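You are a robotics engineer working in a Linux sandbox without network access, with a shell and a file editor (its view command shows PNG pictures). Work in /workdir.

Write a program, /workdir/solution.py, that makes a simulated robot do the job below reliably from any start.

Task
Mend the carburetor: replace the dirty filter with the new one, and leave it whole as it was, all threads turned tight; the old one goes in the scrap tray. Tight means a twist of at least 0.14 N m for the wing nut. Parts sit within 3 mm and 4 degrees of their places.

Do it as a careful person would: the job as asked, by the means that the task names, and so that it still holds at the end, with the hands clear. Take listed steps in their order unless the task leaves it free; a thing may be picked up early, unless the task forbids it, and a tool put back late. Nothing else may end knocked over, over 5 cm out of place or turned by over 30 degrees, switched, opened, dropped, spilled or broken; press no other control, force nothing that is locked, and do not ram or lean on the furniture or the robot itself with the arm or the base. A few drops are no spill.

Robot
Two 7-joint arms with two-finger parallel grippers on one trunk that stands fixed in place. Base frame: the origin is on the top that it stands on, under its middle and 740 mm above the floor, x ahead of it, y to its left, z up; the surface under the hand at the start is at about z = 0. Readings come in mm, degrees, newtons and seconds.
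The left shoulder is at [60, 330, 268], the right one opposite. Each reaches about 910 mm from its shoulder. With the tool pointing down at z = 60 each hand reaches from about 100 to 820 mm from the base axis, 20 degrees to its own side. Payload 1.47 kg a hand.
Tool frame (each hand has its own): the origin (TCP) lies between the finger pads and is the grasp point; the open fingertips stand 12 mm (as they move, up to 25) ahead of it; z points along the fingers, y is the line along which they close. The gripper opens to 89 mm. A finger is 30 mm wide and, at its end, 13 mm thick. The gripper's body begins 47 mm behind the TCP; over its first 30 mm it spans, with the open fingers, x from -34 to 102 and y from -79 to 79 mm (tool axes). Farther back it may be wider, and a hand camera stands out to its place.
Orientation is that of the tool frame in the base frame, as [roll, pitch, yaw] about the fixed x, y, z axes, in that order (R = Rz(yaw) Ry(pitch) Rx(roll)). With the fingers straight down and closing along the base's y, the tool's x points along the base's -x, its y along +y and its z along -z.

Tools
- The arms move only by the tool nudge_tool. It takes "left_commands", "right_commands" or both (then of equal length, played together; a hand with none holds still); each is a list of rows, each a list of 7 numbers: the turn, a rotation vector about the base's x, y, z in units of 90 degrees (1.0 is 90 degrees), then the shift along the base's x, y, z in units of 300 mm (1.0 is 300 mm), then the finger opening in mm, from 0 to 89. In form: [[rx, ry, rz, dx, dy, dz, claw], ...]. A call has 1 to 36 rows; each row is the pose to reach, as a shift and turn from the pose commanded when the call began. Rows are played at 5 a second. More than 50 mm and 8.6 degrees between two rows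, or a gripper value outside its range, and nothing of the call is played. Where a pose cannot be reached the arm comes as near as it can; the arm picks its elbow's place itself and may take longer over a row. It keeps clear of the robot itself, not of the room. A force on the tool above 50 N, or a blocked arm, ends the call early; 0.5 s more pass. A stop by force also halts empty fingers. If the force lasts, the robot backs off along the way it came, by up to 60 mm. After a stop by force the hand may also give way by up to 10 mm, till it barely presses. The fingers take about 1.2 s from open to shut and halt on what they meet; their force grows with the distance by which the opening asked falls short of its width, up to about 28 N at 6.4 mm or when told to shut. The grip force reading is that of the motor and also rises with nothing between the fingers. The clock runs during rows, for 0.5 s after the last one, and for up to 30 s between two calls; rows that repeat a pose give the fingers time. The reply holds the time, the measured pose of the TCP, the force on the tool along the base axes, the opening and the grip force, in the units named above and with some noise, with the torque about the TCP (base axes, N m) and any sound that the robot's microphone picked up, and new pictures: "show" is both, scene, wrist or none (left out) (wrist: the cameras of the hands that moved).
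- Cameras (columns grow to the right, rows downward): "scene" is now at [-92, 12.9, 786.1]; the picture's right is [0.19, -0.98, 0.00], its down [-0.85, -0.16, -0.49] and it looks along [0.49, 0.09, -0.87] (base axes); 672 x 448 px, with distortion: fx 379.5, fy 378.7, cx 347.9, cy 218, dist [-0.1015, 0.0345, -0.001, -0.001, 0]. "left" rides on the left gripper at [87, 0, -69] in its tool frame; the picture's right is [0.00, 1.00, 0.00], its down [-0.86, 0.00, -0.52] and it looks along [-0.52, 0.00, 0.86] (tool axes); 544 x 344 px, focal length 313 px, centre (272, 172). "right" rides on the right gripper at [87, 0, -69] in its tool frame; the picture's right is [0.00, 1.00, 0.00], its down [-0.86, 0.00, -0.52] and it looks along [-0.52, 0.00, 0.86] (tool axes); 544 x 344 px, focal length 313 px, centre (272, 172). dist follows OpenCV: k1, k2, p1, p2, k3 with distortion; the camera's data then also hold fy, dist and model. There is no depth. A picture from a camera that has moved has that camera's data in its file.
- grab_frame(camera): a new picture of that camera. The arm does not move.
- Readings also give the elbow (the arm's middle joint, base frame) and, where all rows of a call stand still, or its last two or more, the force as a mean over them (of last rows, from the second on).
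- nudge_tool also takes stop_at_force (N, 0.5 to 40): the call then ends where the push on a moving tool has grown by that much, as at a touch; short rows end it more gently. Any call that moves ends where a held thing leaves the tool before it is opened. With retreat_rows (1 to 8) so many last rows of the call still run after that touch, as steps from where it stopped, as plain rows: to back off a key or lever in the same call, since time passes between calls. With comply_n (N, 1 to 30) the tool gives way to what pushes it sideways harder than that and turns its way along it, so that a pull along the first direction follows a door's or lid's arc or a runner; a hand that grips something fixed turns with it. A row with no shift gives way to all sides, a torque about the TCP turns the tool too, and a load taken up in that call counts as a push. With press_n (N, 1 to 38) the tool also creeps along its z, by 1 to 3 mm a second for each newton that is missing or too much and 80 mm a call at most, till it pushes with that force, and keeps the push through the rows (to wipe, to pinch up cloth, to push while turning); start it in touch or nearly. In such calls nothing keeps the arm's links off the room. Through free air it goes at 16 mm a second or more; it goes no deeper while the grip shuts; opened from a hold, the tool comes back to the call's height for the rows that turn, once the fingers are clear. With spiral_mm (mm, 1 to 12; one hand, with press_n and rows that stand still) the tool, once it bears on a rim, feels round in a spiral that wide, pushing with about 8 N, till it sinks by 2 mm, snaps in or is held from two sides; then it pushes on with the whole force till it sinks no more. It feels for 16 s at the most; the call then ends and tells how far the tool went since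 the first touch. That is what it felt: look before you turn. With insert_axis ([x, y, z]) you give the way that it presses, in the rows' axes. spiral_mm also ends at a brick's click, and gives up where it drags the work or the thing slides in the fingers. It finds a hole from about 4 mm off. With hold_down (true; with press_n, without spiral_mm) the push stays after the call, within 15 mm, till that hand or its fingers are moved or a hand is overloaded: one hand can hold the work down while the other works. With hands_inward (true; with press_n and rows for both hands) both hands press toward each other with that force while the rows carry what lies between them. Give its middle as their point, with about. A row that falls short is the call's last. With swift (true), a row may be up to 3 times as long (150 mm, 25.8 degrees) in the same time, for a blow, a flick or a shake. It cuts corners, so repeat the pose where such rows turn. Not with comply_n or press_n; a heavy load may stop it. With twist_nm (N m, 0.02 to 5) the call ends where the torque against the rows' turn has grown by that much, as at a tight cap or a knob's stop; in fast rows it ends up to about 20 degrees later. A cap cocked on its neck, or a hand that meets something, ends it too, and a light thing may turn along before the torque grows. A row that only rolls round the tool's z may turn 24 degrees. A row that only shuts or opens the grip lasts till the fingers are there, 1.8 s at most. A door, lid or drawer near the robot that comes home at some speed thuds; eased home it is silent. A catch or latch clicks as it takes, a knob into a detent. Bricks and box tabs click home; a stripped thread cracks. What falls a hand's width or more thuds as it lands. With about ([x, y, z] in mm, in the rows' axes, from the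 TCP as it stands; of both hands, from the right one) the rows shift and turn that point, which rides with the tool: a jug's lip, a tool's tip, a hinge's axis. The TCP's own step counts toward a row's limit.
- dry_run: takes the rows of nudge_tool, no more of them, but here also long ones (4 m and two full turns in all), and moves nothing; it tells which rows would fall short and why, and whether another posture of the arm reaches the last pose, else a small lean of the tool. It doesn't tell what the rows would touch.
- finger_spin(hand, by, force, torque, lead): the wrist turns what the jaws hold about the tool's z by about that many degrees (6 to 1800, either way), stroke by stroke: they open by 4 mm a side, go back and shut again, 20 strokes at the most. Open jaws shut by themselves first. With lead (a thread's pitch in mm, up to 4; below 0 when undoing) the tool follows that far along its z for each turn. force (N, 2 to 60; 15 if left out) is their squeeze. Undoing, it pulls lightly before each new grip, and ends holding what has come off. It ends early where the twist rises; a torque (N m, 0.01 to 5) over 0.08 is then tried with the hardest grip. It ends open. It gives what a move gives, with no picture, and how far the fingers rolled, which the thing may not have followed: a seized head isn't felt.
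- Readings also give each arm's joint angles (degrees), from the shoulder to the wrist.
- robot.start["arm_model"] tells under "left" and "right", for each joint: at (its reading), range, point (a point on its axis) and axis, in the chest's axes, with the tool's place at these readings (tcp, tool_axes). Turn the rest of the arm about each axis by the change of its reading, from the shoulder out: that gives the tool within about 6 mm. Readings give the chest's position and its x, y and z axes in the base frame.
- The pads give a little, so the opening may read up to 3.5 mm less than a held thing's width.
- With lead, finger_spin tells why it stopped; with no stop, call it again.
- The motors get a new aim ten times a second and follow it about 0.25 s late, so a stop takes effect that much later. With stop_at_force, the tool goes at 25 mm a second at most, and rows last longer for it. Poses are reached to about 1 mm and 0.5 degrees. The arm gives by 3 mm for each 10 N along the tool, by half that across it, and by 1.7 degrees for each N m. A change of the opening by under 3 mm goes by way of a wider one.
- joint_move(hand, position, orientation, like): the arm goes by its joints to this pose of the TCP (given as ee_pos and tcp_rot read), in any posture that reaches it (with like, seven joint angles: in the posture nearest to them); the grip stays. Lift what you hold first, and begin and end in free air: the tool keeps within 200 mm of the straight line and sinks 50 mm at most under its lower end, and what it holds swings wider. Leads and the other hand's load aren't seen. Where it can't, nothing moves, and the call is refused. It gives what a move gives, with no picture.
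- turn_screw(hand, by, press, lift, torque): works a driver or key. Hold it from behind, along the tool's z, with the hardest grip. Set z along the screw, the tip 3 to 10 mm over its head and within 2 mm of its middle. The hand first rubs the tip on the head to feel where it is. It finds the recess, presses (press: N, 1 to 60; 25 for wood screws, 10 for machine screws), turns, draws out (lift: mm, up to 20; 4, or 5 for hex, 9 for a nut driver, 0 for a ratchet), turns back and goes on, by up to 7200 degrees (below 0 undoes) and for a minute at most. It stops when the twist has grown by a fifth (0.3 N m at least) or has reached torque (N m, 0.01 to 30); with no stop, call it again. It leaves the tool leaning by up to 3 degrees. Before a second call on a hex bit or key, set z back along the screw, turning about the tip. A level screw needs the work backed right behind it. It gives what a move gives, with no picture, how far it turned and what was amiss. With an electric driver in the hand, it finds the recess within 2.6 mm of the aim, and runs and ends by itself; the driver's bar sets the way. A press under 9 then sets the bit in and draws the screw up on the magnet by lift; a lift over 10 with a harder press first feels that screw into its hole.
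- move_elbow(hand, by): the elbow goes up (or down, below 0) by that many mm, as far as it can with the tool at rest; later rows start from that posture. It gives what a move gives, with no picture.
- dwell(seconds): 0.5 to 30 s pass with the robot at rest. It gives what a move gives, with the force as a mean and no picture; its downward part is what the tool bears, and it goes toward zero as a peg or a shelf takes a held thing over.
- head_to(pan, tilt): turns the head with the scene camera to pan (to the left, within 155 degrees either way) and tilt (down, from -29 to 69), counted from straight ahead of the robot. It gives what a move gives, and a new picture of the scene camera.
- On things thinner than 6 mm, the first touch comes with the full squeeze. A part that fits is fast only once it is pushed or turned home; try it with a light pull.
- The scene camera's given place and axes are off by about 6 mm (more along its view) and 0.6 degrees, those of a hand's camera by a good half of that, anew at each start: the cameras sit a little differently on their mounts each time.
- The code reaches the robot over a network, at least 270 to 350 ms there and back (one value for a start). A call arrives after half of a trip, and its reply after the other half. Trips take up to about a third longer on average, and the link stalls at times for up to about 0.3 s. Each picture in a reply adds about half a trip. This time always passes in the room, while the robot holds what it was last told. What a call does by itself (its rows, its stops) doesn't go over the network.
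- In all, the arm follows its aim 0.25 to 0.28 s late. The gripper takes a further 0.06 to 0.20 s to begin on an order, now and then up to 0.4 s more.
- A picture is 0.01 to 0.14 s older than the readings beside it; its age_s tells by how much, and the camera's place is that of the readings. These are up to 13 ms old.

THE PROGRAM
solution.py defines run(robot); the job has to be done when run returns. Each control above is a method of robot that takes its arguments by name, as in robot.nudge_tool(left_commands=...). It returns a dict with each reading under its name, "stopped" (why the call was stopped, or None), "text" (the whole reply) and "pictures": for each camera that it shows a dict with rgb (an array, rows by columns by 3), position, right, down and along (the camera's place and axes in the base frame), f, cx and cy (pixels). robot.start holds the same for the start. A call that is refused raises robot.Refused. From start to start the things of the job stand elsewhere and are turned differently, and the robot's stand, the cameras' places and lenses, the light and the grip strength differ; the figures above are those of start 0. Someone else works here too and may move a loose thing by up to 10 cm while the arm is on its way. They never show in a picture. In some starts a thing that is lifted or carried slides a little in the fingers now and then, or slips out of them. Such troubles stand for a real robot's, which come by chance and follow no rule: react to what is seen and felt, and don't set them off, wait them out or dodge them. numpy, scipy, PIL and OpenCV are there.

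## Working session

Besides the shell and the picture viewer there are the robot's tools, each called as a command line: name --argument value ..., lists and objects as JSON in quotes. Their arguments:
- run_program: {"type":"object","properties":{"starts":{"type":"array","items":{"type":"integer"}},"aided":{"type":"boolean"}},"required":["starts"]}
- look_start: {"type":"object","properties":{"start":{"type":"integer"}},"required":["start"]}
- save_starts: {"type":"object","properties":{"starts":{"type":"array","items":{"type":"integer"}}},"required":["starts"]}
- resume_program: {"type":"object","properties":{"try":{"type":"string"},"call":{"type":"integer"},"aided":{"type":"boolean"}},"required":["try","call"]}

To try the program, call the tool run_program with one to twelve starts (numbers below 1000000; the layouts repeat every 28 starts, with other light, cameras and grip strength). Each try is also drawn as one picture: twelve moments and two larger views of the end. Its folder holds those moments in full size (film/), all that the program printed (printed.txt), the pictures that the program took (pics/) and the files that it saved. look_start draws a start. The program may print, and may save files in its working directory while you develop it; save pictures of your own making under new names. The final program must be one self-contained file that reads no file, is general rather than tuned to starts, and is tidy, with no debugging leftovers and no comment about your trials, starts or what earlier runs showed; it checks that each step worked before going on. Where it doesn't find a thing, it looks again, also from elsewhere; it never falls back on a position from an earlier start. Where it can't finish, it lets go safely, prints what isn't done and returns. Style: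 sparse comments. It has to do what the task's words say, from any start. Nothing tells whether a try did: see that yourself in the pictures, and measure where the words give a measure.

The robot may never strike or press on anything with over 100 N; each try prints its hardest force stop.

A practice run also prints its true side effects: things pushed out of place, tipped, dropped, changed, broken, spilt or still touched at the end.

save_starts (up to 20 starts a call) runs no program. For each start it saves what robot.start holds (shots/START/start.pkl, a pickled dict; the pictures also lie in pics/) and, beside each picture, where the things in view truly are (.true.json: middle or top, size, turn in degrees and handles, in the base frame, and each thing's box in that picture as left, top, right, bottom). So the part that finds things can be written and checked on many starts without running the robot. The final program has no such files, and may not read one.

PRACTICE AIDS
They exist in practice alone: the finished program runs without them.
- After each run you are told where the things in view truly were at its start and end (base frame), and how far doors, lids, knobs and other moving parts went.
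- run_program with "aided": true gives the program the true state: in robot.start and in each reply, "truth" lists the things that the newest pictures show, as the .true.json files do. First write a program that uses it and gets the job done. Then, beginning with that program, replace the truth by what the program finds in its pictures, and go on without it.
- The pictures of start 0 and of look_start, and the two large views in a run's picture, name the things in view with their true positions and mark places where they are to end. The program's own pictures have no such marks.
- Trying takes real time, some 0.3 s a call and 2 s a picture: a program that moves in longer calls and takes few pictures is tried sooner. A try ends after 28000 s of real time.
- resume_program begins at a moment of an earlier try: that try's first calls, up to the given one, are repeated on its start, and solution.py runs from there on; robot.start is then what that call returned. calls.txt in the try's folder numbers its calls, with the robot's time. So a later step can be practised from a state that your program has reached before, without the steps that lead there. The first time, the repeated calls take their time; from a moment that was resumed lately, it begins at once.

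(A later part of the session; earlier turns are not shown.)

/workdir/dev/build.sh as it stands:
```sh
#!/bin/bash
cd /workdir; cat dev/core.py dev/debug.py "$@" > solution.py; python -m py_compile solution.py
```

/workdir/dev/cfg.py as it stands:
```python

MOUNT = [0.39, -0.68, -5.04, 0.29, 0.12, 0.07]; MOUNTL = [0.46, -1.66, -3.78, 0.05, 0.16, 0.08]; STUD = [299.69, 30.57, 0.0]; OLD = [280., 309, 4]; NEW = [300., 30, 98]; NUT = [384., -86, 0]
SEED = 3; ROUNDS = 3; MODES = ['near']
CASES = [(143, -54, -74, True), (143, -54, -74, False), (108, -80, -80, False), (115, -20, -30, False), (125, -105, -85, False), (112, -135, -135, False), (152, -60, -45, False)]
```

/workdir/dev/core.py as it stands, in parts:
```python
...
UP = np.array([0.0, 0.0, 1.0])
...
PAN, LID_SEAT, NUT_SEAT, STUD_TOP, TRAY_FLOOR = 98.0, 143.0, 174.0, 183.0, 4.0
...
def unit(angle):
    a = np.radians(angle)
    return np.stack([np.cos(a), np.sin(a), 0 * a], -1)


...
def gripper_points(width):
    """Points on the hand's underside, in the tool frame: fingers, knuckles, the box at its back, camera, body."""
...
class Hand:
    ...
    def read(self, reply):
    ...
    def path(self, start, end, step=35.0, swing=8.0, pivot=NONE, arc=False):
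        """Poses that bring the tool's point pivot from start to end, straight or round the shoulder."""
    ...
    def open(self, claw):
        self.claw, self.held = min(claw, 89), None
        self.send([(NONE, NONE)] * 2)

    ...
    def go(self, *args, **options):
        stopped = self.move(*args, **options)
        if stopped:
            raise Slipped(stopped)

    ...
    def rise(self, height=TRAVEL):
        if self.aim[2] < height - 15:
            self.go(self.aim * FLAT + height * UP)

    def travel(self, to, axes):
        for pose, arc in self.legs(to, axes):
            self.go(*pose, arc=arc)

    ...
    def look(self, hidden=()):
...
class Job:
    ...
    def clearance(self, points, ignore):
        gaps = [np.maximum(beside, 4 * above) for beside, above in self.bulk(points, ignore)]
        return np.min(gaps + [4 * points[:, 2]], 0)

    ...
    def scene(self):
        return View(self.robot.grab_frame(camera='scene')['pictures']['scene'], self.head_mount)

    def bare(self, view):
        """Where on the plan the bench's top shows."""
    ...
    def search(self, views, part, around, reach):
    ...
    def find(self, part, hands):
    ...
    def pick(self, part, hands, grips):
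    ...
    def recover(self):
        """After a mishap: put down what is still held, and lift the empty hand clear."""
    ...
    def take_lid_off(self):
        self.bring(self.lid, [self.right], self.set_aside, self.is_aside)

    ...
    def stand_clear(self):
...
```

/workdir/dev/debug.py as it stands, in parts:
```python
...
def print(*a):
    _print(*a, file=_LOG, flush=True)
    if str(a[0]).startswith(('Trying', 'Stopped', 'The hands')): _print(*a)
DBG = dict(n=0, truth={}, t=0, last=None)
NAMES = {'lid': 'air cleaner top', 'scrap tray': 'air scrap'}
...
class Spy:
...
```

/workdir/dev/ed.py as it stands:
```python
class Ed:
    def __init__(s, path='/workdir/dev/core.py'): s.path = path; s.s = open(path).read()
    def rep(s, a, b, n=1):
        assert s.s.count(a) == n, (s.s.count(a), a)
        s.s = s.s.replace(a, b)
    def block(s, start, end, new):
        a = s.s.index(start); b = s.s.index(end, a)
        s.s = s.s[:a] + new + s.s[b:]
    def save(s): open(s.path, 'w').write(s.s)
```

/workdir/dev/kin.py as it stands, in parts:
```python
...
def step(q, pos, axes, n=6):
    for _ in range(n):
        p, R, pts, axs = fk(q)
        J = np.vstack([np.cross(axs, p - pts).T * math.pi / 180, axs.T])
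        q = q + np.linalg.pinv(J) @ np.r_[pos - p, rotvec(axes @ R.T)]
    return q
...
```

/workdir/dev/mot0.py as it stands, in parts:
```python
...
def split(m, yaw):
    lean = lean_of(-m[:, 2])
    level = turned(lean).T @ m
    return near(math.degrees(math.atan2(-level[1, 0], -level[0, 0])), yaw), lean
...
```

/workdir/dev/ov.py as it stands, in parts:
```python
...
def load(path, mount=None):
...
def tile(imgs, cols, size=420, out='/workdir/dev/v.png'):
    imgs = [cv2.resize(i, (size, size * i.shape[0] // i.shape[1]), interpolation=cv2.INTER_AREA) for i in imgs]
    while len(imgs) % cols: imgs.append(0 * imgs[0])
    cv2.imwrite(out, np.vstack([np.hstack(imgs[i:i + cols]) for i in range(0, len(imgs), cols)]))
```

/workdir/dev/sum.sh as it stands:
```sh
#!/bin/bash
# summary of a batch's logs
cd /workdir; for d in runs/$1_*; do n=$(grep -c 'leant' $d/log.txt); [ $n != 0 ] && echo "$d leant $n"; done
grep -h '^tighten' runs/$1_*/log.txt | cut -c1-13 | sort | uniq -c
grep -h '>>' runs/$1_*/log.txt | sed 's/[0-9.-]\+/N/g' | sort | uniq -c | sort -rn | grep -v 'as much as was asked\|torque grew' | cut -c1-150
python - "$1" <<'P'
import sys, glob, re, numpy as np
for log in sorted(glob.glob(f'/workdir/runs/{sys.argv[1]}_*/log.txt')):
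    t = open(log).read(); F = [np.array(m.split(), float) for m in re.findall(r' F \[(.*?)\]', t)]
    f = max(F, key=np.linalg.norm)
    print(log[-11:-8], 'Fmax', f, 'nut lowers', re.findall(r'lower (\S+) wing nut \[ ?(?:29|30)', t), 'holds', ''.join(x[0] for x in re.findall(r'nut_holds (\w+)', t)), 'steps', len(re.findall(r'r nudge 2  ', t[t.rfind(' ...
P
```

```bash
cd /workdir; cat > dev/e2.py <<'E'
import sys; sys.path.insert(0, '/workdir/dev')
from ed import Ed
e = Ed()
e.rep("""            gaps = self.clearance(pos + 2 * UP + gripper_points(opening) @ axes.T, ignore)
""", """            points = pos + 2 * UP + gripper_points(opening) @ axes.T
            gaps = np.minimum(self.clearance(points, ignore), self.clearance(points - APPROACH * axes[:, 2], ignore))
""")
e.rep("hand.travel(pos - 55 * axes[:, 2], axes)", "hand.travel(pos - APPROACH * axes[:, 2], axes)")
e.rep("TRAVEL = 260.0\n", "TRAVEL, APPROACH = 260.0, 55.0\n")
e.save()
E
python dev/e2.py; cat dev/t22.py; timeout 500 python dev/t22.py core; timeout 500 python dev/t22.py core_v4
```

```text
import sys, time, pickle, importlib; sys.path.insert(0, '/workdir/dev')
C = importlib.import_module(sys.argv[1]); globals().update({k: v for k, v in vars(C).items() if not k.startswith('__')})
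class R:
    start = pickle.load(open('/workdir/shots/0/start.pkl', 'rb'))
j = Job(R); j.stud = np.array([300., 30, 0]); j.lid.pos = j.stud + LID_SEAT * UP; j.tray.pos = j.stud + [-20, 280, 0]; j.old.pos = j.tray.pos + 4 * UP; j.new.pos = j.stud + PAN * UP
for h in j.hands:
    pos, yaw = h.shoulder * FLAT + 410 * unit(-35 * h.sign) + 380 * UP, -105.0 * h.sign
    q = np.array([25, -20, -48, 105, -15, 90, -96.])
    for _ in range(30): q, el, gap = h.arm.follow(q, pos, attitude(yaw, NONE))
    h.joints, h.aim, h.yaw, h.lean = q, pos, yaw, NONE
nut = j.nut
for r in (95, 100, 105, 113, 120, 130, 140, 150):
    row = []
    for a in range(-170, 31, 25):
        cell = ''
        for w in (0, 60, 120):
            nut.pos, nut.turn = j.stud + r * unit(a), rz(a + w)
            if j.best_grip(nut, [j.right], nut.grips): cell += 'R'; continue
            outline = nut.edges[:, :3] @ nut.turn.T
            g = [j.low_grip(nut.pos + 7 * nut.turn[:, 2], yaw, lean, 14.5, 30 * np.ptp(outline @ unit(yaw + 90)))
                for yaw in heading(nut.turn[:, 1]) + np.arange(0, 360, 15) for lean in (0, -20, -30, 25, 45)]
            b = j.best_grip(nut, [j.right], g)
            cell += 'x' if b is None else 'l' if b[1].side == 'right' else 'L'
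        row.append(cell)
    print(r, ' '.join(row), flush=True)
95 xxx xxx xxx xxx xxx xxx xxx xxx xxx
100 xxx xxx xxx xxx xxx xxx xxx xxx xxx
105 xxx LLL LLL lll lll lll lll lll lll
113 xxx LLL LLL lll lll lll lll lll lll
120 xxx LLL LLL lll lll lll lll lll lll
130 xxx LLL LLL lll lll lll lll lll lll
140 lll lLl lll lll lll lll lll lll lll
150 lll Rll Rll Rll Rll Rll Rll Rll Rll
95 xxx xxx xxx xxx xxx xxx xxx xxx xxx
100 xxx xxx xxx xxx xxx xxx xxx xxx xxx
105 xxx LLL LLL lll lll lll lll lll lll
113 xxx LLL LLL lll lll lll lll lll lll
120 xxx LLL LLL lll lll lll lll lll lll
130 xxx LLL LLL lll lll lll lll lll lll
140 lll lLl lll lll lll lll lll lll lll
150 lll Rll Rll Rll Rll Rll Rll Rll Rll
```

```bash
cd /workdir; bash dev/build.sh; awk 'length>120' dev/core.py
```

```text
(no output)
```

run_program --starts '[148,149,150,151,152,153,154,155,156,157,158,159]' --aided true

```text
start 148: the program ran to its end; ended at 598 s after 279 calls; force stops 0; side effects: none; picture: runs/045_start148/film.png
truly, at the start (base frame, mm): new filter middle [302.0, -143.0, 25.0], turned 64.0 degrees; air cleaner top middle [300.0, 80.0, 159.0], turned 90.0 degrees; wing nut middle [300.0, 80.0, 184.0], turned 90.0 degrees; dirty filter middle [300.0, 80.0, 123.0], turned 90.0 degrees; air scrap top [280.0, 360.0, 4.0], turned 90.0 degrees
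truly, at the end (base frame, mm): new filter middle [301.0, 80.0, 123.0], turned 64.0 degrees; air cleaner top middle [301.0, 81.0, 158.0], turned 90.0 degrees; wing nut middle [300.0, 80.0, 183.0], turned -126.0 degrees; dirty filter middle [280.0, 362.0, 29.0], turned -153.0 degrees; air scrap top [280.0, 360.0, 4.0], turned 90.0 degrees; scrap tray middle [280.0, 360.0, 18.0], turned 90.0 degrees

start 149: the program ran to its end; ended at 637 s after 283 calls; force stops 0; side effects: none; picture: runs/045_start149/film.png
truly, at the start (base frame, mm): new filter middle [180.0, -174.0, 25.0], turned 90.0 degrees; air cleaner top middle [300.0, 130.0, 159.0], turned 90.0 degrees; wing nut middle [300.0, 130.0, 184.0], turned 90.0 degrees; dirty filter middle [300.0, 130.0, 123.0], turned 90.0 degrees; air scrap top [280.0, 410.0, 4.0], turned 90.0 degrees; scrap tray middle [280.0, 410.0, 18.0], turned 90.0 degrees
truly, at the end (base frame, mm): new filter middle [300.0, 130.0, 123.0], turned 90.0 degrees; air cleaner top middle [299.0, 130.0, 158.0], turned 104.0 degrees; wing nut middle [300.0, 130.0, 183.0], turned -128.0 degrees; dirty filter middle [278.0, 408.0, 29.0], turned 98.0 degrees; air scrap top [280.0, 410.0, 4.0], turned 90.0 degrees; scrap tray middle [280.0, 410.0, 18.0], turned 90.0 degrees
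Trying again: the wing nut slipped out.
Trying again: the lid slipped out.

start 150: the program ran to its end; ended at 577 s after 281 calls; force stops 0; side effects: none; picture: runs/045_start150/film.png
truly, at the start (base frame, mm): new filter middle [351.0, -178.0, 25.0], turned 148.0 degrees; air cleaner top middle [300.0, 30.0, 159.0], turned 90.0 degrees; wing nut middle [300.0, 30.0, 184.0], turned 90.0 degrees; dirty filter middle [300.0, 30.0, 123.0], turned 90.0 degrees; air scrap top [280.0, 310.0, 4.0], turned 90.0 degrees
truly, at the end (base frame, mm): new filter middle [300.0, 31.0, 123.0], turned 148.0 degrees; air cleaner top middle [300.0, 31.0, 158.0], turned 89.0 degrees; wing nut middle [300.0, 30.0, 183.0], turned -132.0 degrees; dirty filter middle [279.0, 309.0, 29.0], turned -2.0 degrees; air scrap top [280.0, 310.0, 4.0], turned 90.0 degrees

start 151: the program ran to its end; ended at 617 s after 282 calls; force stops 0; side effects: none; picture: runs/045_start151/film.png
truly, at the start (base frame, mm): new filter middle [307.0, -162.0, 25.0], turned 150.0 degrees; air cleaner top middle [300.0, 80.0, 159.0], turned 90.0 degrees; wing nut middle [300.0, 80.0, 184.0], turned 90.0 degrees; dirty filter middle [300.0, 80.0, 123.0], turned 90.0 degrees; air scrap top [280.0, 360.0, 4.0], turned 90.0 degrees
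truly, at the end (base frame, mm): new filter middle [300.0, 80.0, 123.0], turned 147.0 degrees; air cleaner top middle [301.0, 81.0, 158.0], turned 84.0 degrees; wing nut middle [300.0, 80.0, 183.0], turned -127.0 degrees; dirty filter middle [280.0, 358.0, 29.0], turned 69.0 degrees; air scrap top [280.0, 360.0, 4.0], turned 90.0 degrees; scrap tray middle [280.0, 360.0, 18.0], turned 90.0 degrees

start 152: the program ran to its end; ended at 618 s after 297 calls; force stops 0; side effects: none; picture: runs/045_start152/film.png
truly, at the start (base frame, mm): new filter middle [323.0, -172.0, 25.0], turned -104.0 degrees; air cleaner top middle [300.0, 30.0, 159.0], turned 90.0 degrees; wing nut middle [300.0, 30.0, 184.0], turned 90.0 degrees; dirty filter middle [300.0, 30.0, 123.0], turned 90.0 degrees; air scrap top [280.0, 310.0, 4.0], turned 90.0 degrees; scrap tray middle [280.0, 310.0, 18.0], turned 90.0 degrees
truly, at the end (base frame, mm): new filter middle [300.0, 30.0, 123.0], turned -105.0 degrees; air cleaner top middle [301.0, 30.0, 158.0], turned 87.0 degrees; wing nut middle [300.0, 30.0, 183.0], turned -138.0 degrees; dirty filter middle [279.0, 309.0, 29.0], turned 88.0 degrees; air scrap top [280.0, 310.0, 4.0], turned 90.0 degrees
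Trying again: the lid slipped out.

start 153: the program ran to its end; ended at 603 s after 282 calls; force stops 0; side effects: none; picture: runs/045_start153/film.png
truly, at the start (base frame, mm): new filter middle [329.0, -165.0, 25.0], turned -77.0 degrees; air cleaner top middle [300.0, 30.0, 159.0], turned 90.0 degrees; wing nut middle [300.0, 30.0, 184.0], turned 90.0 degrees; dirty filter middle [300.0, 30.0, 123.0], turned 90.0 degrees; air scrap top [280.0, 310.0, 4.0], turned 90.0 degrees; scrap tray middle [280.0, 310.0, 18.0], turned 90.0 degrees
truly, at the end (base frame, mm): new filter middle [300.0, 30.0, 123.0], turned -82.0 degrees; air cleaner top middle [300.0, 31.0, 158.0], turned 89.0 degrees; wing nut middle [300.0, 30.0, 183.0], turned -130.0 degrees; dirty filter middle [278.0, 310.0, 29.0], turned 91.0 degrees; air scrap top [280.0, 310.0, 4.0], turned 90.0 degrees

start 154: the program ran to its end; ended at 596 s after 281 calls; force stops 0; side effects: none; picture: runs/045_start154/film.png
truly, at the start (base frame, mm): new filter middle [238.0, -242.0, 25.0], turned 151.0 degrees; air cleaner top middle [300.0, 30.0, 159.0], turned 90.0 degrees; wing nut middle [300.0, 30.0, 184.0], turned 90.0 degrees; dirty filter middle [300.0, 30.0, 123.0], turned 90.0 degrees; air scrap top [280.0, 310.0, 4.0], turned 90.0 degrees; scrap tray middle [280.0, 310.0, 18.0], turned 90.0 degrees
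truly, at the end (base frame, mm): new filter middle [301.0, 30.0, 123.0], turned 150.0 degrees; air cleaner top middle [301.0, 30.0, 158.0], turned 90.0 degrees; wing nut middle [300.0, 30.0, 183.0], turned -135.0 degrees; dirty filter middle [279.0, 308.0, 29.0], turned -2.0 degrees; air scrap top [280.0, 310.0, 4.0], turned 90.0 degrees

start 155: the program ran to its end; ended at 610 s after 294 calls; force stops 0; side effects: none; picture: runs/045_start155/film.png
truly, at the start (base frame, mm): new filter middle [309.0, -193.0, 25.0], turned -65.0 degrees; air cleaner top middle [300.0, 30.0, 159.0], turned 90.0 degrees; wing nut middle [300.0, 30.0, 184.0], turned 90.0 degrees; dirty filter middle [300.0, 30.0, 123.0], turned 90.0 degrees; air scrap top [280.0, 310.0, 4.0], turned 90.0 degrees
truly, at the end (base frame, mm): new filter middle [299.0, 30.0, 123.0], turned -66.0 degrees; air cleaner top middle [300.0, 31.0, 158.0], turned 89.0 degrees; wing nut middle [300.0, 30.0, 183.0], turned -133.0 degrees; dirty filter middle [279.0, 307.0, 29.0], turned -2.0 degrees; air scrap top [280.0, 310.0, 4.0], turned 90.0 degrees
Trying again: missed the wing nut.

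start 156: the program ran to its end; ended at 560 s after 274 calls; force stops 0; side effects: none; picture: runs/045_start156/film.png
truly, at the start (base frame, mm): new filter middle [368.0, -196.0, 25.0], turned -109.0 degrees; air cleaner top middle [300.0, 30.0, 159.0], turned 90.0 degrees; wing nut middle [300.0, 30.0, 184.0], turned 90.0 degrees; dirty filter middle [300.0, 30.0, 123.0], turned 90.0 degrees; air scrap top [280.0, 310.0, 4.0], turned 90.0 degrees; scrap tray middle [280.0, 310.0, 18.0], turned 90.0 degrees
truly, at the end (base frame, mm): new filter middle [301.0, 30.0, 123.0], turned -110.0 degrees; air cleaner top middle [301.0, 31.0, 158.0], turned 89.0 degrees; wing nut middle [300.0, 30.0, 183.0], turned 50.0 degrees; dirty filter middle [279.0, 308.0, 29.0], turned -2.0 degrees; air scrap top [280.0, 310.0, 4.0], turned 90.0 degrees

start 157: the program ran to its end; ended at 633 s after 304 calls; force stops 0; side effects: none; picture: runs/045_start157/film.png
truly, at the start (base frame, mm): new filter middle [354.0, -144.0, 25.0], turned 41.0 degrees; air cleaner top middle [300.0, 30.0, 159.0], turned 90.0 degrees; wing nut middle [300.0, 30.0, 184.0], turned 90.0 degrees; dirty filter middle [300.0, 30.0, 123.0], turned 90.0 degrees; air scrap top [280.0, 310.0, 4.0], turned 90.0 degrees; scrap tray middle [280.0, 310.0, 18.0], turned 90.0 degrees
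truly, at the end (base frame, mm): new filter middle [300.0, 30.0, 123.0], turned 41.0 degrees; air cleaner top middle [300.0, 31.0, 158.0], turned 88.0 degrees; wing nut middle [300.0, 30.0, 183.0], turned -128.0 degrees; dirty filter middle [278.0, 310.0, 29.0], turned 91.0 degrees; air scrap top [280.0, 310.0, 4.0], turned 90.0 degrees
Trying again: the lid slipped out.
Trying again: the lid slipped out.

start 158: the program ran to its end; ended at 603 s after 280 calls; force stops 0; side effects: none; picture: runs/045_start158/film.png
truly, at the start (base frame, mm): new filter middle [325.0, -187.0, 25.0], turned 55.0 degrees; air cleaner top middle [300.0, 80.0, 159.0], turned 90.0 degrees; wing nut middle [300.0, 80.0, 184.0], turned 90.0 degrees; dirty filter middle [300.0, 80.0, 123.0], turned 90.0 degrees; air scrap top [280.0, 360.0, 4.0], turned 90.0 degrees; scrap tray middle [280.0, 360.0, 18.0], turned 90.0 degrees
truly, at the end (base frame, mm): new filter middle [300.0, 79.0, 123.0], turned 54.0 degrees; air cleaner top middle [300.0, 80.0, 158.0], turned 90.0 degrees; wing nut middle [300.0, 80.0, 183.0], turned -124.0 degrees; dirty filter middle [279.0, 359.0, 29.0], turned 68.0 degrees; air scrap top [280.0, 360.0, 4.0], turned 90.0 degrees; scrap tray middle [280.0, 360.0, 18.0], turned 90.0 degrees

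start 159: the program ran to its end; ended at 576 s after 277 calls; force stops 0; side effects: none; picture: runs/045_start159/film.png
truly, at the start (base frame, mm): new filter middle [333.0, -272.0, 25.0], turned -30.0 degrees; air cleaner top middle [300.0, 30.0, 159.0], turned 90.0 degrees; wing nut middle [300.0, 30.0, 184.0], turned 90.0 degrees; dirty filter middle [300.0, 30.0, 123.0], turned 90.0 degrees; air scrap top [280.0, 310.0, 4.0], turned 90.0 degrees; scrap tray middle [280.0, 310.0, 18.0], turned 90.0 degrees
truly, at the end (base frame, mm): new filter middle [299.0, 29.0, 123.0], turned -31.0 degrees; air cleaner top middle [300.0, 29.0, 158.0], turned 77.0 degrees; wing nut middle [300.0, 30.0, 183.0], turned 47.0 degrees; dirty filter middle [278.0, 309.0, 29.0], turned 92.0 degrees; air scrap top [280.0, 310.0, 4.0], turned 90.0 degrees
```

```bash
cd /workdir; bash dev/sum.sh 045; grep -h -A0 '^settle.*scrap tray' runs/045_*/log.txt | cut -c1-130 | awk 'NR%2==0'; grep -n -B14 -A12 'missed the wing' runs/045_start155/log.txt | cut -c1-180
```

```text
     12 tighten True 
      4      >> stopped in row N (right hand): the held thing left the tool; the commanded pose is now the measured one
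      1      >> heard: thud
148 Fmax [-0.7 -5.3  5.1] nut lowers ['-0.8'] holds TTTFT steps 14 stops 1
149 Fmax [ 3.3 -3.2  4. ] nut lowers ['-1.7'] holds TTFT steps 16 stops 1
150 Fmax [-0.3 -5.7  4.4] nut lowers ['-1.0'] holds TTTFT steps 15 stops 1
151 Fmax [ 4.5  7.4 -0.2] nut lowers ['-0.8'] holds TTTFT steps 14 stops 1
152 Fmax [ 2.8  3.3 -5.2] nut lowers ['-0.6'] holds TTTFT steps 17 stops 1
153 Fmax [ 0.9 -5.6  2.2] nut lowers ['-0.6'] holds TTTFT steps 14 stops 1
154 Fmax [-3.2 -7.3  4.3] nut lowers ['-0.1'] holds TTTFT steps 16 stops 1
155 Fmax [-2.2 -5.9  4.4] nut lowers ['-0.2'] holds TTTFT steps 14 stops 1
156 Fmax [ 1.6  5.  -1.7] nut lowers ['-0.6'] holds TTFT steps 14 stops 1
157 Fmax [1.  6.7 0.2] nut lowers ['-0.8'] holds TTTFT steps 13 stops 1
158 Fmax [ 2.8  3.9 -3.7] nut lowers ['-0.8'] holds TTTFT steps 13 stops 1
159 Fmax [-4.4 -2.3  4. ] nut lowers ['-0.5'] holds TTFT steps 15 stops 1
--
--
--
--
--
--
--
--
--
--
--
--
--
--
--
--
--
--
--
--
--
--
--
285-find  lid [300.9  31.2 143. ] yaw -1 tilt 0.0 e0.94 c1.00 s0.86 TRUE [300.0, 31.0, 159.0] yaw 89.0 tilt 0 err [ 0.9  0.2 -0.5]
286-  . r nudge 7  [462.3, -48.4, 261.3] a-105 l0 w 80.1 F [-0.8  0.1  0.4] Mz 0.0 j3 0 j7 -40 el 116 t 384.7
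287-  pic 33 right
288-  search wing nut [ 444.8 -108.6    0. ] t0 e0.72 c1.00 s1.00 sc0.18 | [ 444.8 -108.5    0. ] t0 e0.73 c1.00 s1.00 sc0.18 | [ 444.2 -108.7   19. ] t180 e0.51 c0.94 s1.00 sc0.11
289-settle True wing nut [ 444.8 -108.5    0. ] yaw -91 tilt 0.0 e0.73 c1.00 s1.00 TRUE [444.0, -110.0, 10.0] yaw -91.0 tilt 0 err [ 0.8  1.5 -0.5]
290-find  wing nut [ 444.8 -108.5    0. ] yaw -91 tilt 0.0 e0.73 c1.00 s1.00 TRUE [444.0, -110.0, 10.0] yaw -91.0 tilt 0 err [ 0.8  1.5 -0.5]
291-  . r nudge 3  [444.1, -108.1, 262.3] a-90 l0 w 48.0 F [ 0.2 -0.2  0.1] Mz -0.02 j3 -2 j7 -60 el 80 t 388.2
292-  . r nudge 7  [445.9, -108.2, 83.3] a-90 l0 w 48.0 F [-0.1  0.4  0.4] Mz -0.03 j3 -1 j7 -60 el 142 t 390.4
293-   pred 0 el 142 vs 142 dq [ 1  0 -1  0  0  0  0]
294-  pic 34 right
295-track 0.3 wing nut [ 444.7 -108.8    0. ] yaw -91 tilt 0.0 e0.80 c1.00 s1.00 TRUE [444.0, -110.0, 10.0] yaw -91.0 tilt 0 err [ 0.7  1.2 -0.5]
296-  . r nudge 2  [445.7, -107.5, 68.5] a-90 l0 w 48.0 F [-0.6 -0.8 -0.4] Mz -0.02 j3 -1 j7 -60 el 150 t 392.3
297-  . r nudge 10 {'stop_at_force': 6} [443.7, -108.5, 26.9] a-90 l0 w 48.0 F [ 0.1  0.5 -0.8] Mz -0.03 j3 -1 j7 -60 el 172 t 395.1
298-  . r nudge 2  [443.7, -108.5, 26.8] a-90 l0 w 3.7 F [-0.2  0.2 -0.1] Mz 0.01 j3 -1 j7 -60 el 172 t 397.1
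299:Trying again: missed the wing nut.
300-  . r nudge 2  [443.7, -108.5, 26.8] a-90 l0 w 44.1 F [-0.  -0.1 -0.1] Mz -0.04 j3 -1 j7 -60 el 172 t 398.9
301-  . r nudge 8  [443.6, -110.3, 259.2] a-90 l0 w 44.1 F [-0.8 -0.1 -0.5] Mz -0.05 j3 0 j7 -60 el 74 t 401.4
302-recover  
303-  . r nudge 3  [446.3, -46.9, 258.3] a-90 l0 w 80.0 F [ 0.3 -0.3 -0.1] Mz -0.01 j3 4 j7 -54 el 106 t 403.7
304-  pic 35 right
305-  search wing nut [ 402.8 -176.5    0. ] t0 e0.72 c1.00 s1.00 sc0.15 | [ 402.9 -176.5    0. ] t0 e0.73 c1.00 s1.00 sc0.15 | [ 402.8 -176.7    0. ] t0 e0.71 c1.00 s1.00 sc0.15 1
306-  . r nudge 4  [402.8, -113.7, 260.3] a-90 l0 w 80.0 F [-0.4  0.2  0.3] Mz 0.0 j3 -3 j7 -58 el 46 t 407.7
307-  pic 36 right
308-  search wing nut [ 403.  -176.9    0. ] t0 e0.78 c1.00 s1.00 sc0.18 | [ 402.9 -177.     0. ] t0 e0.77 c1.00 s1.00 sc0.18 | [ 403.2 -177.3   19. ] t180 e0.56 c0.98 s1.00 sc0.12
309-settle True wing nut [ 402.9 -176.9    0. ] yaw -103 tilt 0.0 e0.78 c1.00 s1.00 TRUE [402.0, -178.0, 10.0] yaw -103.0 tilt 0 err [ 0.9  1.1 -0.5]
310-find  wing nut [ 402.9 -176.9    0. ] yaw -103 tilt 0.0 e0.78 c1.00 s1.00 TRUE [402.0, -178.0, 10.0] yaw -103.0 tilt 0 err [ 0.9  1.1 -0.5]
311-  . r nudge 3  [400.9, -176.3, 259.4] a-103 l0 w 47.9 F [0.3 0.6 0. ] Mz 0.0 j3 -5 j7 -51 el 20 t 410.6
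```

```bash
cd /workdir; for d in runs/045_*; do grep -h '^settle.*scrap tray' $d/log.txt | grep -o 'True\|False\|e[01]\.[0-9]* c[0-9.]* s[0-9.]*' | tr '\n' ' '; echo; done
```

```text
True e0.91 c1.00 s1.00 True e0.96 c0.63 s1.00 
True e0.97 c1.00 s1.00 True e0.96 c0.63 s1.00 
True e0.97 c1.00 s1.00 True e0.96 c0.64 s1.00 
True e0.98 c1.00 s1.00 True e0.99 c0.65 s1.00 
True e0.98 c1.00 s1.00 True e0.99 c0.64 s1.00 
True e0.98 c1.00 s1.00 True e0.97 c0.64 s1.00 
True e0.97 c1.00 s1.00 True e0.97 c0.64 s1.00 
True e0.97 c1.00 s1.00 True e0.97 c0.61 s1.00 
True e0.99 c1.00 s1.00 True e0.97 c0.66 s1.00 
True e0.99 c1.00 s1.00 True e0.98 c0.65 s1.00 
True e0.98 c1.00 s1.00 True e0.98 c0.60 s1.00 
True e0.98 c1.00 s1.00 True e0.99 c0.65 s1.00 
```

```bash
cd /workdir; python - <<'P'
import glob, re
for f in sorted(glob.glob('runs/0[2-4]*/log.txt')):
    L = open(f).read().split('\n')
    m = re.search(r'stud \[([-0-9.]+), ([-0-9.]+)', '\n'.join(L))
    if not m: continue
    sx, sy = float(m[1]), float(m[2])
    for i, l in enumerate(L):
        if l.startswith('Trying again') and 'slipped out' in l:
            mv = [x for x in L[max(0, i - 30):i] if x.startswith('  . ')]
            def p(x):
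                v = [float(a) for a in re.search(r'\[([-0-9.]+), ([-0-9.]+), ([-0-9.]+)\]', x).groups()]
                return v, float(x.split()[-1])
            (a, ta), (b, tb) = p(mv[-2]), p(mv[-1])
            # time of the pinch
            k = max(j for j in range(len(mv)) if float(re.search(r' w ([0-9.]+)', mv[j])[1]) > float(re.search(r' w ([0-9.]+)', mv[-2])[1]) + 8) if len(mv) > 2 and any(float(re.search(r' w ([0-9.]+)', x)[1]) > float(re.search(r' w ([0-9.]+)', mv[-2])[1]) + 8 for x in mv) else None
            print(f[5:-8], l[18:-13].ljust(12), f'r {((a[0]-sx)**2+(a[1]-sy)**2)**.5:4.0f} z {a[2]:4.0f} -> r {((b[0]-sx)**2+(b[1]-sy)**2)**.5:4.0f} z {b[2]:4.0f}', 'held', f'{tb - p(mv[k + 1])[1]:.1f}' if k is not None and k + 1 < len(mv) else '?')
P
```

```text
021_start45 lid          r  475 z   56 -> r  475 z  262 held 3.9
021_start45 wing nut     r  320 z   42 -> r  320 z  239 held 4.2
021_start48 wing nut     r    1 z  261 -> r  333 z  262 held 10.8
028_start61 dirty filter r   70 z  160 -> r   70 z  261 held 6.2
028_start61 new filter   r  222 z   61 -> r  222 z  263 held 4.4
028_start62 dirty filter r   71 z  159 -> r   69 z  261 held 6.2
028_start77 lid          r  223 z   54 -> r  222 z  260 held 4.4
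028_start77 lid          r  226 z   55 -> r  225 z  262 held 4.3
031_start66 lid          r  469 z   55 -> r  468 z  260 held 4.2
031_start66 wing nut     r  150 z  261 -> r  393 z  259 held 9.1
031_start75 wing nut     r  197 z   42 -> r  199 z  203 held 3.8
032_start82 lid          r  230 z  260 -> r  222 z  259 held 5.5
032_start83 new filter   r  326 z  258 -> r  155 z  260 held 6.4
032_start87 wing nut     r    1 z  260 -> r  195 z  260 held 10.6
032_start92 lid          r  434 z  261 -> r  280 z  260 held 7.0
039_start112 new filter   r  221 z   61 -> r  219 z  261 held 4.6
039_start113 wing nut     r  201 z   28 -> r  202 z   43 held 1.8
039_start115 lid          r  478 z   56 -> r  478 z  259 held 4.2
039_start115 lid          r  482 z   42 -> r  482 z   56 held 1.7
039_start123 lid          r  467 z   54 -> r  467 z  260 held 4.7
041_start137 wing nut     r  194 z  260 -> r  107 z  260 held 6.4
041_start143 wing nut     r  195 z   27 -> r  195 z   43 held 1.6
041_start143 wing nut     r  195 z   42 -> r  194 z  251 held 4.1
041_start143 wing nut     r  244 z  261 -> r  239 z  259 held 7.5
041_start144 lid          r    0 z  184 -> r    1 z  198 held 1.7
045_start149 wing nut     r    1 z  260 -> r  294 z  258 held 11.4
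045_start149 lid          r  343 z   54 -> r  344 z  243 held 4.5
045_start152 lid          r  470 z   56 -> r  472 z  260 held 4.5
045_start157 lid          r    2 z  197 -> r    1 z  260 held 4.3
045_start157 lid          r  410 z   55 -> r  412 z  248 held 4.5
```

```bash
cd /workdir; cat > dev/x_drop.py <<'E'

def run(robot):
    r = Spy(robot); job = Job(r); h = job.right
    job.right.mount = np.array(MOUNT); job.left.mount = np.array(MOUNTL); job.stud = np.array(STUD)
    job.lid.pos = job.stud + LID_SEAT * UP; job.old.pos = np.array(OLD); job.new.pos = np.array(NEW); job.tray.pos = job.stud + [-20, 280, 0]
    job.nut.pos = np.array(NUT); job.bare(job.scene())
    part = getattr(job, WHAT); step = job.put_lid_on if WHAT == 'lid' else job.fit_new_filter
    try:
        if WHAT == 'new': job.take_lid_off()
        for off, a in DROPS:
            try:
                job.find(part, [h]); job.pick(part, [h], part.grips); h.rise()
                h.go(h.aim + off * unit(a)); h.open(70); robot.dwell(seconds=2); h.look()
                _print('#### DROPPED', off, a, DBG['truth'].get(NAMES.get(part.name, part.name))); print('#### DROPPED', off, a)
            except Slipped as e: print('Trying again', e)
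            job.recover()
            step()
            _print('#### OK', DBG['last']['t']); print('#### OK')
    except (Stuck, Slipped) as e: print('Stopped', e)
    job.stand_clear()
E
cat > dev/cfgd.py <<'E'
WHAT = 'lid'; DROPS = [(20, -80), (45, -100), (150, -95), (125, -100), (70, -95), (100, -100)]
E
bash dev/build.sh dev/cfg.py dev/cfgd.py dev/x_drop.py
```

```text
(no output)
```

resume_program --try "033_start100" --call 199 --aided true

```text
start 100: the program ran to its end; ended at 447 s after 20 calls; force stops 0; side effects: none; picture: runs/046_start100/film.png
truly, at the start (base frame, mm): new filter middle [368.0, -196.0, 25.0], turned -109.0 degrees; air cleaner top middle [300.0, 30.0, 159.0], turned 90.0 degrees; wing nut middle [300.0, 30.0, 184.0], turned 90.0 degrees; dirty filter middle [300.0, 30.0, 123.0], turned 90.0 degrees; air scrap top [280.0, 310.0, 4.0], turned 90.0 degrees
truly, at the end (base frame, mm): new filter middle [299.0, 32.0, 123.0], turned -111.0 degrees; air cleaner top middle [360.0, -190.0, 16.0], turned -52.0 degrees; wing nut middle [384.0, -86.0, 10.0], turned -94.0 degrees; dirty filter middle [280.0, 310.0, 29.0], turned -2.0 degrees; air scrap top [280.0, 310.0, 4.0], turned 90.0 degrees
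#### DROPPED 20 -80 {'name': 'air cleaner top', 'centre': [360.0, -190.0, 16.0], 'size': [172.0, 172.0, 31.0], 'yaw': -52.0, 'tilt': 180, 'foot_top_z': [0.0, 31.0]}
Stopped the lid is out of reach
```

```bash
cd /workdir; grep -v 'pic \|pred' runs/046_start100/log.txt | cut -c1-190 | tail -22; echo "WHAT = 'lid'; DROPS = [(10, -80), (150, -95), (125, -100), (45, -100), (70, -95), (100, -100)]" > dev/cfgd.py; bash dev/build.sh dev/cfg.py dev/cfgd.py dev/x_drop.py
```

```text
find  lid [300.3  30.5 142.4] yaw -0 tilt 0.5 e0.90 c1.00 s0.86 TRUE [301.0, 30.0, 159.0] yaw 90.0 tilt 0 err [-0.7  0.3 -1.1]
  . r nudge 2  [300.9, 29.7, 237.0] a-255 l0 w 75.2 F [-0.4  0.4  0.4] Mz 0.0 j3 23 j7 128 el 55 t 411.4
track 0.2 lid [300.4  30.4 142.4] yaw -0 tilt 0.5 e0.94 c1.00 s1.00 TRUE [301.0, 30.0, 159.0] yaw 90.0 tilt 0 err [-0.6  0.3 -1.1]
  . r nudge 2  [301.2, 30.3, 222.3] a-255 l0 w 75.2 F [-0.6 -0.2  0.7] Mz -0.02 j3 24 j7 129 el 63 t 413.2
  . r nudge 9 {'stop_at_force': 6} [301.1, 30.8, 182.6] a-255 l0 w 75.2 F [-0.2 -0.4 -0.5] Mz -0.03 j3 24 j7 130 el 72 t 415.8
  . r nudge 2  [300.6, 30.8, 182.5] a-255 l0 w 46.4 F [-0.8 -0.3  0.2] Mz -0.09 j3 24 j7 130 el 72 t 417.8
  . r nudge 4  [301.2, 30.9, 198.0] a-255 l0 w 46.4 F [ 0.2 -1.2 -1.8] Mz 0.01 j3 24 j7 129 el 64 t 419.4
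  . r nudge 3  [300.4, 31.4, 260.0] a-255 l0 w 46.4 F [-1.   0.6 -2.7] Mz -0.02 j3 24 j7 128 el 52 t 420.9
  . r nudge 2  [305.2, 11.7, 259.5] a-255 l0 w 46.4 F [-0.4  0.3 -2.8] Mz 0.0 j3 22 j7 125 el 42 t 422.1
  . r nudge 2  [305.0, 11.9, 259.4] a-255 l0 w 69.8 F [-0.1  0.1 -0.4] Mz 0.01 j3 22 j7 125 el 41 t 423.7
#### DROPPED 20 -80
recover  
  . r nudge 2  [309.2, -2.2, 259.2] a-255 l0 w 79.8 F [-0.1  0.6 -0.3] Mz 0.0 j3 21 j7 124 el 32 t 428.3
  search lid [296.3  34.1  82.6] t28 e0.65 c0.69 s1.00 sc0.27 | [302.1  35.5  81.4] t28 e0.67 c0.67 s1.00 sc0.26 | [288.5  44.6  29.8] t14 e0.60 c0.69 s1.00 sc0.25 2.8s
settle False lid None yaw -0 tilt 0.6 e0.65 c0.69 s1.00 TRUE [360.0, -190.0, 16.0] yaw -52.0 tilt 180 err [-360.  190.  -16.]
  . r nudge 13  [319.3, 40.5, 260.2] a-165 l0 w 79.8 F [-0.1  0.6 -0.9] Mz -0.03 j3 18 j7 39 el 70 t 435.2
  search lid [289.2  36.8  53.1] t8 e0.60 c0.67 s1.00 sc0.23 | [290.   37.5  53.5] t9 e0.60 c0.70 s1.00 sc0.23 | [288.8  37.3  51.9] t7 e0.59 c0.69 s1.00 sc0.23 5.6s
settle True lid [289.3  37.   53.6] yaw 1 tilt 9.1 e0.62 c0.69 s1.00 TRUE [360.0, -190.0, 16.0] yaw -52.0 tilt 180 err [-73.  227.8  52.9]
find  lid [289.3  37.   53.6] yaw 1 tilt 9.1 e0.62 c0.69 s1.00 TRUE [360.0, -190.0, 16.0] yaw -52.0 tilt 180 err [-73.  227.8  52.9]
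Stopped the lid is out of reach
  . r nudge 3  [320.1, 39.7, 320.3] a-165 l0 w 79.8 F [-0.4  0.6  0.6] Mz 0.04 j3 18 j7 39 el 67 t 442.9
  . r joint 0  [396.3, -565.7, 379.5] a-105 l0 w 79.8 F [-0.3 -0.5  0.1] Mz 0.02 j3 -46 j7 -97 el 15 t 446.5
```

resume_program --try "033_start100" --call 199 --aided true

```text
start 100: the program ran to its end; ended at 534 s after 54 calls; force stops 0; side effects: none; picture: runs/047_start100/film.png
truly, at the start (base frame, mm): new filter middle [368.0, -196.0, 25.0], turned -109.0 degrees; air cleaner top middle [300.0, 30.0, 159.0], turned 90.0 degrees; wing nut middle [300.0, 30.0, 184.0], turned 90.0 degrees; dirty filter middle [300.0, 30.0, 123.0], turned 90.0 degrees; air scrap top [280.0, 310.0, 4.0], turned 90.0 degrees
truly, at the end (base frame, mm): new filter middle [300.0, 31.0, 123.0], turned -109.0 degrees; air cleaner top middle [310.0, -84.0, 86.0], turned 86.0 degrees; dirty filter middle [280.0, 310.0, 29.0], turned -2.0 degrees; air scrap top [280.0, 310.0, 4.0], turned 90.0 degrees
#### DROPPED 10 -80 {'name': 'air cleaner top', 'centre': [300.0, 30.0, 159.0], 'size': [172.0, 172.0, 31.0], 'yaw': 103.0, 'tilt': 0, 'foot_top_z': [143.0, 174.0]}
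#### OK 432.8
#### DROPPED 150 -95 {'name': 'air cleaner top', 'centre': [310.0, -84.0, 86.0], 'size': [172.0, 172.0, 31.0], 'yaw': 86.0, 'tilt': 70, 'foot_top_z': [0.0, 172.0]}
Trying again: fell short.
Stopped the lid is out of reach
```

```bash
cd /workdir; echo "WHAT = 'new'; DROPS = [(30, -80), (150, -95), (60, -100), (125, -100), (80, -95), (100, -100)]" > dev/cfgd.py; bash dev/build.sh dev/cfg.py dev/cfgd.py dev/x_drop.py
```

```text
(no output)
```

resume_program --try "033_start100" --call 199 --aided true

```text
start 100: the program ran to its end; ended at 830 s after 240 calls; force stops 0; side effects: air new was dropped, not set down; picture: runs/048_start100/film.png
truly, at the start (base frame, mm): new filter middle [368.0, -196.0, 25.0], turned -109.0 degrees; air cleaner top middle [300.0, 30.0, 159.0], turned 90.0 degrees; wing nut middle [300.0, 30.0, 184.0], turned 90.0 degrees; dirty filter middle [300.0, 30.0, 123.0], turned 90.0 degrees; air scrap top [280.0, 310.0, 4.0], turned 90.0 degrees
truly, at the end (base frame, mm): new filter middle [301.0, 30.0, 123.0], turned 151.0 degrees; air cleaner top middle [402.0, -245.0, 16.0], turned 89.0 degrees; wing nut middle [384.0, -86.0, 10.0], turned -94.0 degrees; dirty filter middle [280.0, 310.0, 29.0], turned -2.0 degrees; air scrap top [280.0, 310.0, 4.0], turned 90.0 degrees
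#### DROPPED 30 -80 {'name': 'new filter', 'centre': [345.0, 9.0, 129.0], 'size': [158.0, 158.0, 50.0], 'yaw': -112.0, 'tilt': 0, 'foot_top_z': [104.0, 154.0]}
#### OK 500.0
#### DROPPED 150 -95 {'name': 'new filter', 'centre': [377.0, -93.0, 75.0], 'size': [158.0, 158.0, 50.0], 'yaw': -136.0, 'tilt': 49, 'foot_top_z': [-19.0, 170.0]}
#### OK 574.0
#### DROPPED 60 -100 {'name': 'new filter', 'centre': [255.0, 24.0, 129.0], 'size': [158.0, 158.0, 50.0], 'yaw': -124.0, 'tilt': 0, 'foot_top_z': [104.0, 154.0]}
#### OK 635.2
#### DROPPED 125 -100 {'name': 'new filter', 'centre': [228.0, -232.0, 25.0], 'size': [158.0, 158.0, 50.0], 'yaw': 99.0, 'tilt': 180, 'foot_top_z': [0.0, 50.0]}
#### OK 699.2
#### DROPPED 80 -95 {'name': 'new filter', 'centre': [342.0, 10.0, 129.0], 'size': [158.0, 158.0, 50.0], 'yaw': -175.0, 'tilt': 180, 'foot_top_z': [104.0, 154.0]}
#### OK 761.0
#### DROPPED 100 -100 {'name': 'new filter', 'centre': [233.0, -250.0, 25.0], 'size': [158.0, 158.0, 50.0], 'yaw': 152.0, 'tilt': 0, 'foot_top_z': [0.0, 50.0]}
#### OK 825.0
```

```bash
cd /workdir; grep -v 'pred' runs/047_start100/log.txt | cut -c1-190 | tail -42; ls runs/046_start100/*.pkl runs/047_start100/*.pkl | tr '\n' ' '; python - <<'P'
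import sys; sys.path.insert(0,'/workdir/dev')
from ov import *
import glob
a = sorted(glob.glob('/workdir/runs/046_start100/*_right.pkl'))[-3:]; b = sorted(glob.glob('/workdir/runs/047_start100/*_right.pkl'))[-5:]
imgs = [np.ascontiguousarray(load(f).picture['rgb'][..., ::-1]) for f in a + b]
imgs.append(cv2.resize(cv2.imread(sorted(glob.glob('/workdir/runs/046_start100/film/*.png'))[-1]), (544, 344)))
tile(imgs, 3, 500)
P
```

```text
  search lid [277.8  62.5  14.9] t17 e0.65 c0.64 s1.00 sc0.29 | [279.7  61.8  19.4] t14 e0.63 c0.66 s1.00 sc0.28 | [269.9  47.7  18.7] t19 e0.53 c0.74 s1.00 sc0.24 3.1s
  . r nudge 6  [329.7, 63.3, 260.4] a-180 l0 w 80.2 F [1.  0.2 0.6] Mz -0.01 j3 17 j7 56 el 88 t 462.3
  pic 10 right
  search lid [307.9  32.3 118.9] t37 e0.75 c0.45 s0.97 sc0.29 | [307.7  32.9 118.5] t38 e0.75 c0.45 s0.97 sc0.29 | [295.2  33.9  81.4] t25 e0.66 c0.70 s1.00 sc0.28 2.9s
settle False lid None yaw 0 tilt 0.5 e0.76 c0.47 s0.97 TRUE [310.0, -84.0, 86.0] yaw 86.0 tilt 70 err [-310.   84.  -86.]
  . r nudge 13  [307.4, 24.3, 260.3] a-270 l0 w 80.2 F [-0.3  0.2  0.4] Mz -0.02 j3 20 j7 142 el 54 t 469.2
  pic 11 right
  search lid [289.1  36.5  49.8] t8 e0.51 c0.77 s1.00 sc0.21 | [289.3  36.5  49.9] t7 e0.51 c0.77 s1.00 sc0.21 | [288.7  37.1  48.8] t7 e0.52 c0.76 s1.00 sc0.21 5.8s
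settle False lid None yaw 0 tilt 0.5 e0.52 c0.77 s1.00 TRUE [310.0, -84.0, 86.0] yaw 86.0 tilt 70 err [-310.   84.  -86.]
  . l joint 0  [396.3, 565.6, 379.9] a105 l0 w 79.4 F [ 0.7  0.1 -0.3] Mz 0.01 j3 -46 j7 -98 el 16 t 476.4
  . r nudge 3  [308.1, 24.5, 320.7] a-270 l0 w 80.2 F [-0.1  0.4  0.7] Mz 0.01 j3 20 j7 142 el 49 t 477.8
  . r joint 0  [396.2, -565.2, 379.8] a-105 l0 w 80.2 F [0.  0.2 0.5] Mz 0.01 j3 -48 j7 -96 el 11 t 484.2
  pic 12 scene
  search lid [339.4  39.5  22.5] t47 e0.83 c0.71 s1.00 sc0.39 | [300.7 338.3 -53.3] t8 e0.77 c0.73 s1.00 sc0.37 | [301.3 338.9 -54.9] t9 e0.77 c0.73 s1.00 sc0.37 2.5s
  . r nudge 24  [304.2, 74.4, 260.4] a-45 l0 w 80.2 F [ 0.5 -0.4 -0.8] Mz -0.02 j3 -2 j7 -76 el 85 t 493.1
  pic 13 right
  search lid [295.1  38.9 121. ] t39 e0.72 c0.46 s0.97 sc0.29 | [298.8  28.3  84.6] t26 e0.63 c0.72 s1.00 sc0.27 | [301.3  31.1  89.6] t28 e0.61 c0.72 s1.00 sc0.27 2.8s
settle False lid None yaw 0 tilt 0.5 e0.75 c0.48 s0.97 TRUE [310.0, -84.0, 86.0] yaw 86.0 tilt 70 err [-310.   84.  -86.]
  . r nudge 13  [299.7, 43.3, 259.9] a-135 l0 w 80.2 F [-0.6  0.3  0.3] Mz 0.03 j3 2 j7 12 el 69 t 500.1
  pic 14 right
  search lid [302.6  37.1 119.3] t31 e0.64 c0.42 s0.99 sc0.24 | [302.6  37.1 119. ] t32 e0.64 c0.41 s0.99 sc0.23 | [300.5  26.6  78.2] t30 e0.56 c0.71 s1.00 sc0.22 5.6s
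  . r nudge 15  [343.4, 265.5, 259.7] a-240 l0 w 80.2 F [ 0.1  0.8 -0.1] Mz -0.01 j3 -9 j7 122 el 153 t 510.0
  pic 15 right
  search lid [278.4 311.2  31.6] t7 e0.70 c0.80 s1.00 sc0.28 | [284.6 303.6  26.7] t48 e0.65 c0.69 s1.00 sc0.26 | [276.4 305.2  39.5] t23 e0.66 c0.74 s1.00 sc0.25 2.5s
settle False lid None yaw 0 tilt 0.5 e0.70 c0.80 s1.00 TRUE [310.0, -84.0, 86.0] yaw 86.0 tilt 70 err [-310.   84.  -86.]
  . r nudge 5  [318.9, 288.4, 260.1] a-210 l0 w 80.2 F [-0.6  0.   0.5] Mz -0.04 j3 -4 j7 96 el 157 t 515.1
  pic 16 right
  search lid [278.4 312.4  29.9] t8 e0.72 c0.79 s1.00 sc0.27 | [278.7 311.9  31.2] t7 e0.72 c0.79 s1.00 sc0.27 | [284.8 305.9  26.5] t44 e0.70 c0.67 s1.00 sc0.26 5.0s
settle True lid [278.2 312.1  30.6] yaw 2 tilt 7.1 e0.72 c0.78 s1.00 TRUE [310.0, -84.0, 86.0] yaw 86.0 tilt 70 err [-30.2 394.9 -40. ]
find  lid [278.2 312.1  30.6] yaw 2 tilt 7.1 e0.72 c0.78 s1.00 TRUE [310.0, -84.0, 86.0] yaw 86.0 tilt 70 err [-30.2 394.9 -40. ]
  . r nudge 3  [318.4, 286.7, 284.6] a-210 l0 w 80.2 F [-0.2  0.   0.1] Mz -0.02 j3 -4 j7 97 el 164 t 522.4
     >> right hand out of reach, approached as far as the arm can: row 1 (row 1: the arm is stretched; short by 6.0 mm and 0.0 degrees)
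Trying again: fell short.
recover  
  . r nudge 3  [320.2, 270.9, 259.7] a-225 l0 w 80.2 F [-0.5  0.6  0.4] Mz 0.0 j3 -5 j7 110 el 148 t 524.0
  pic 17 right
  search lid [272.8 317.4  29.3] t0 e0.74 c0.79 s1.00 sc0.30 | [276.3 306.4  39.2] t9 e0.66 c0.79 s1.00 sc0.26 | [282.5 305.6  25.9] t43 e0.65 c0.66 s1.00 sc0.26 2.5s
settle True lid [272.9 317.4  29.6] yaw 2 tilt 0.5 e0.74 c0.79 s1.00 TRUE [310.0, -84.0, 86.0] yaw 86.0 tilt 70 err [-37.2 401.3 -40.9]
find  lid [272.9 317.4  29.6] yaw 2 tilt 0.5 e0.74 c0.79 s1.00 TRUE [310.0, -84.0, 86.0] yaw 86.0 tilt 70 err [-37.2 401.3 -40.9]
Stopped the lid is out of reach
  . r nudge 3  [320.0, 269.7, 319.6] a-225 l0 w 80.2 F [-0.2 -0.2  0. ] Mz -0.02 j3 9 j7 113 el 165 t 529.1
  . r joint 0  [396.5, -565.2, 380.1] a-105 l0 w 80.2 F [-0.2  0.3  0.5] Mz 0.03 j3 -49 j7 -95 el 14 t 534.1
runs/046_start100/000_scene.pkl runs/046_start100/001_right.pkl runs/046_start100/002_right.pkl runs/046_start100/003_right.pkl runs/046_start100/004_right.pkl runs/046_start100/005_right.pkl runs/047_start100/000_scene.pkl runs/047_start100/001_right.pkl runs/047_start100/002_right.pkl runs/047_start100/003_right.pkl runs/047_start100/004_right.pkl runs/047_start100/005_right.pkl runs/047_start100/006_right.pkl runs/047_start100/007_right.pkl runs/047_start100/008_right.pkl runs/047_start100/009_right.pkl runs/047_start100/010_right.pkl runs/047_start100/011_right.pkl runs/047_start100/012_scene.pkl runs/047_start100/013_right.pkl runs/047_start100/014_right.pkl runs/047_start100/015_right.pkl runs/047_start100/016_right.pkl runs/047_start100/017_right.pkl 
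```

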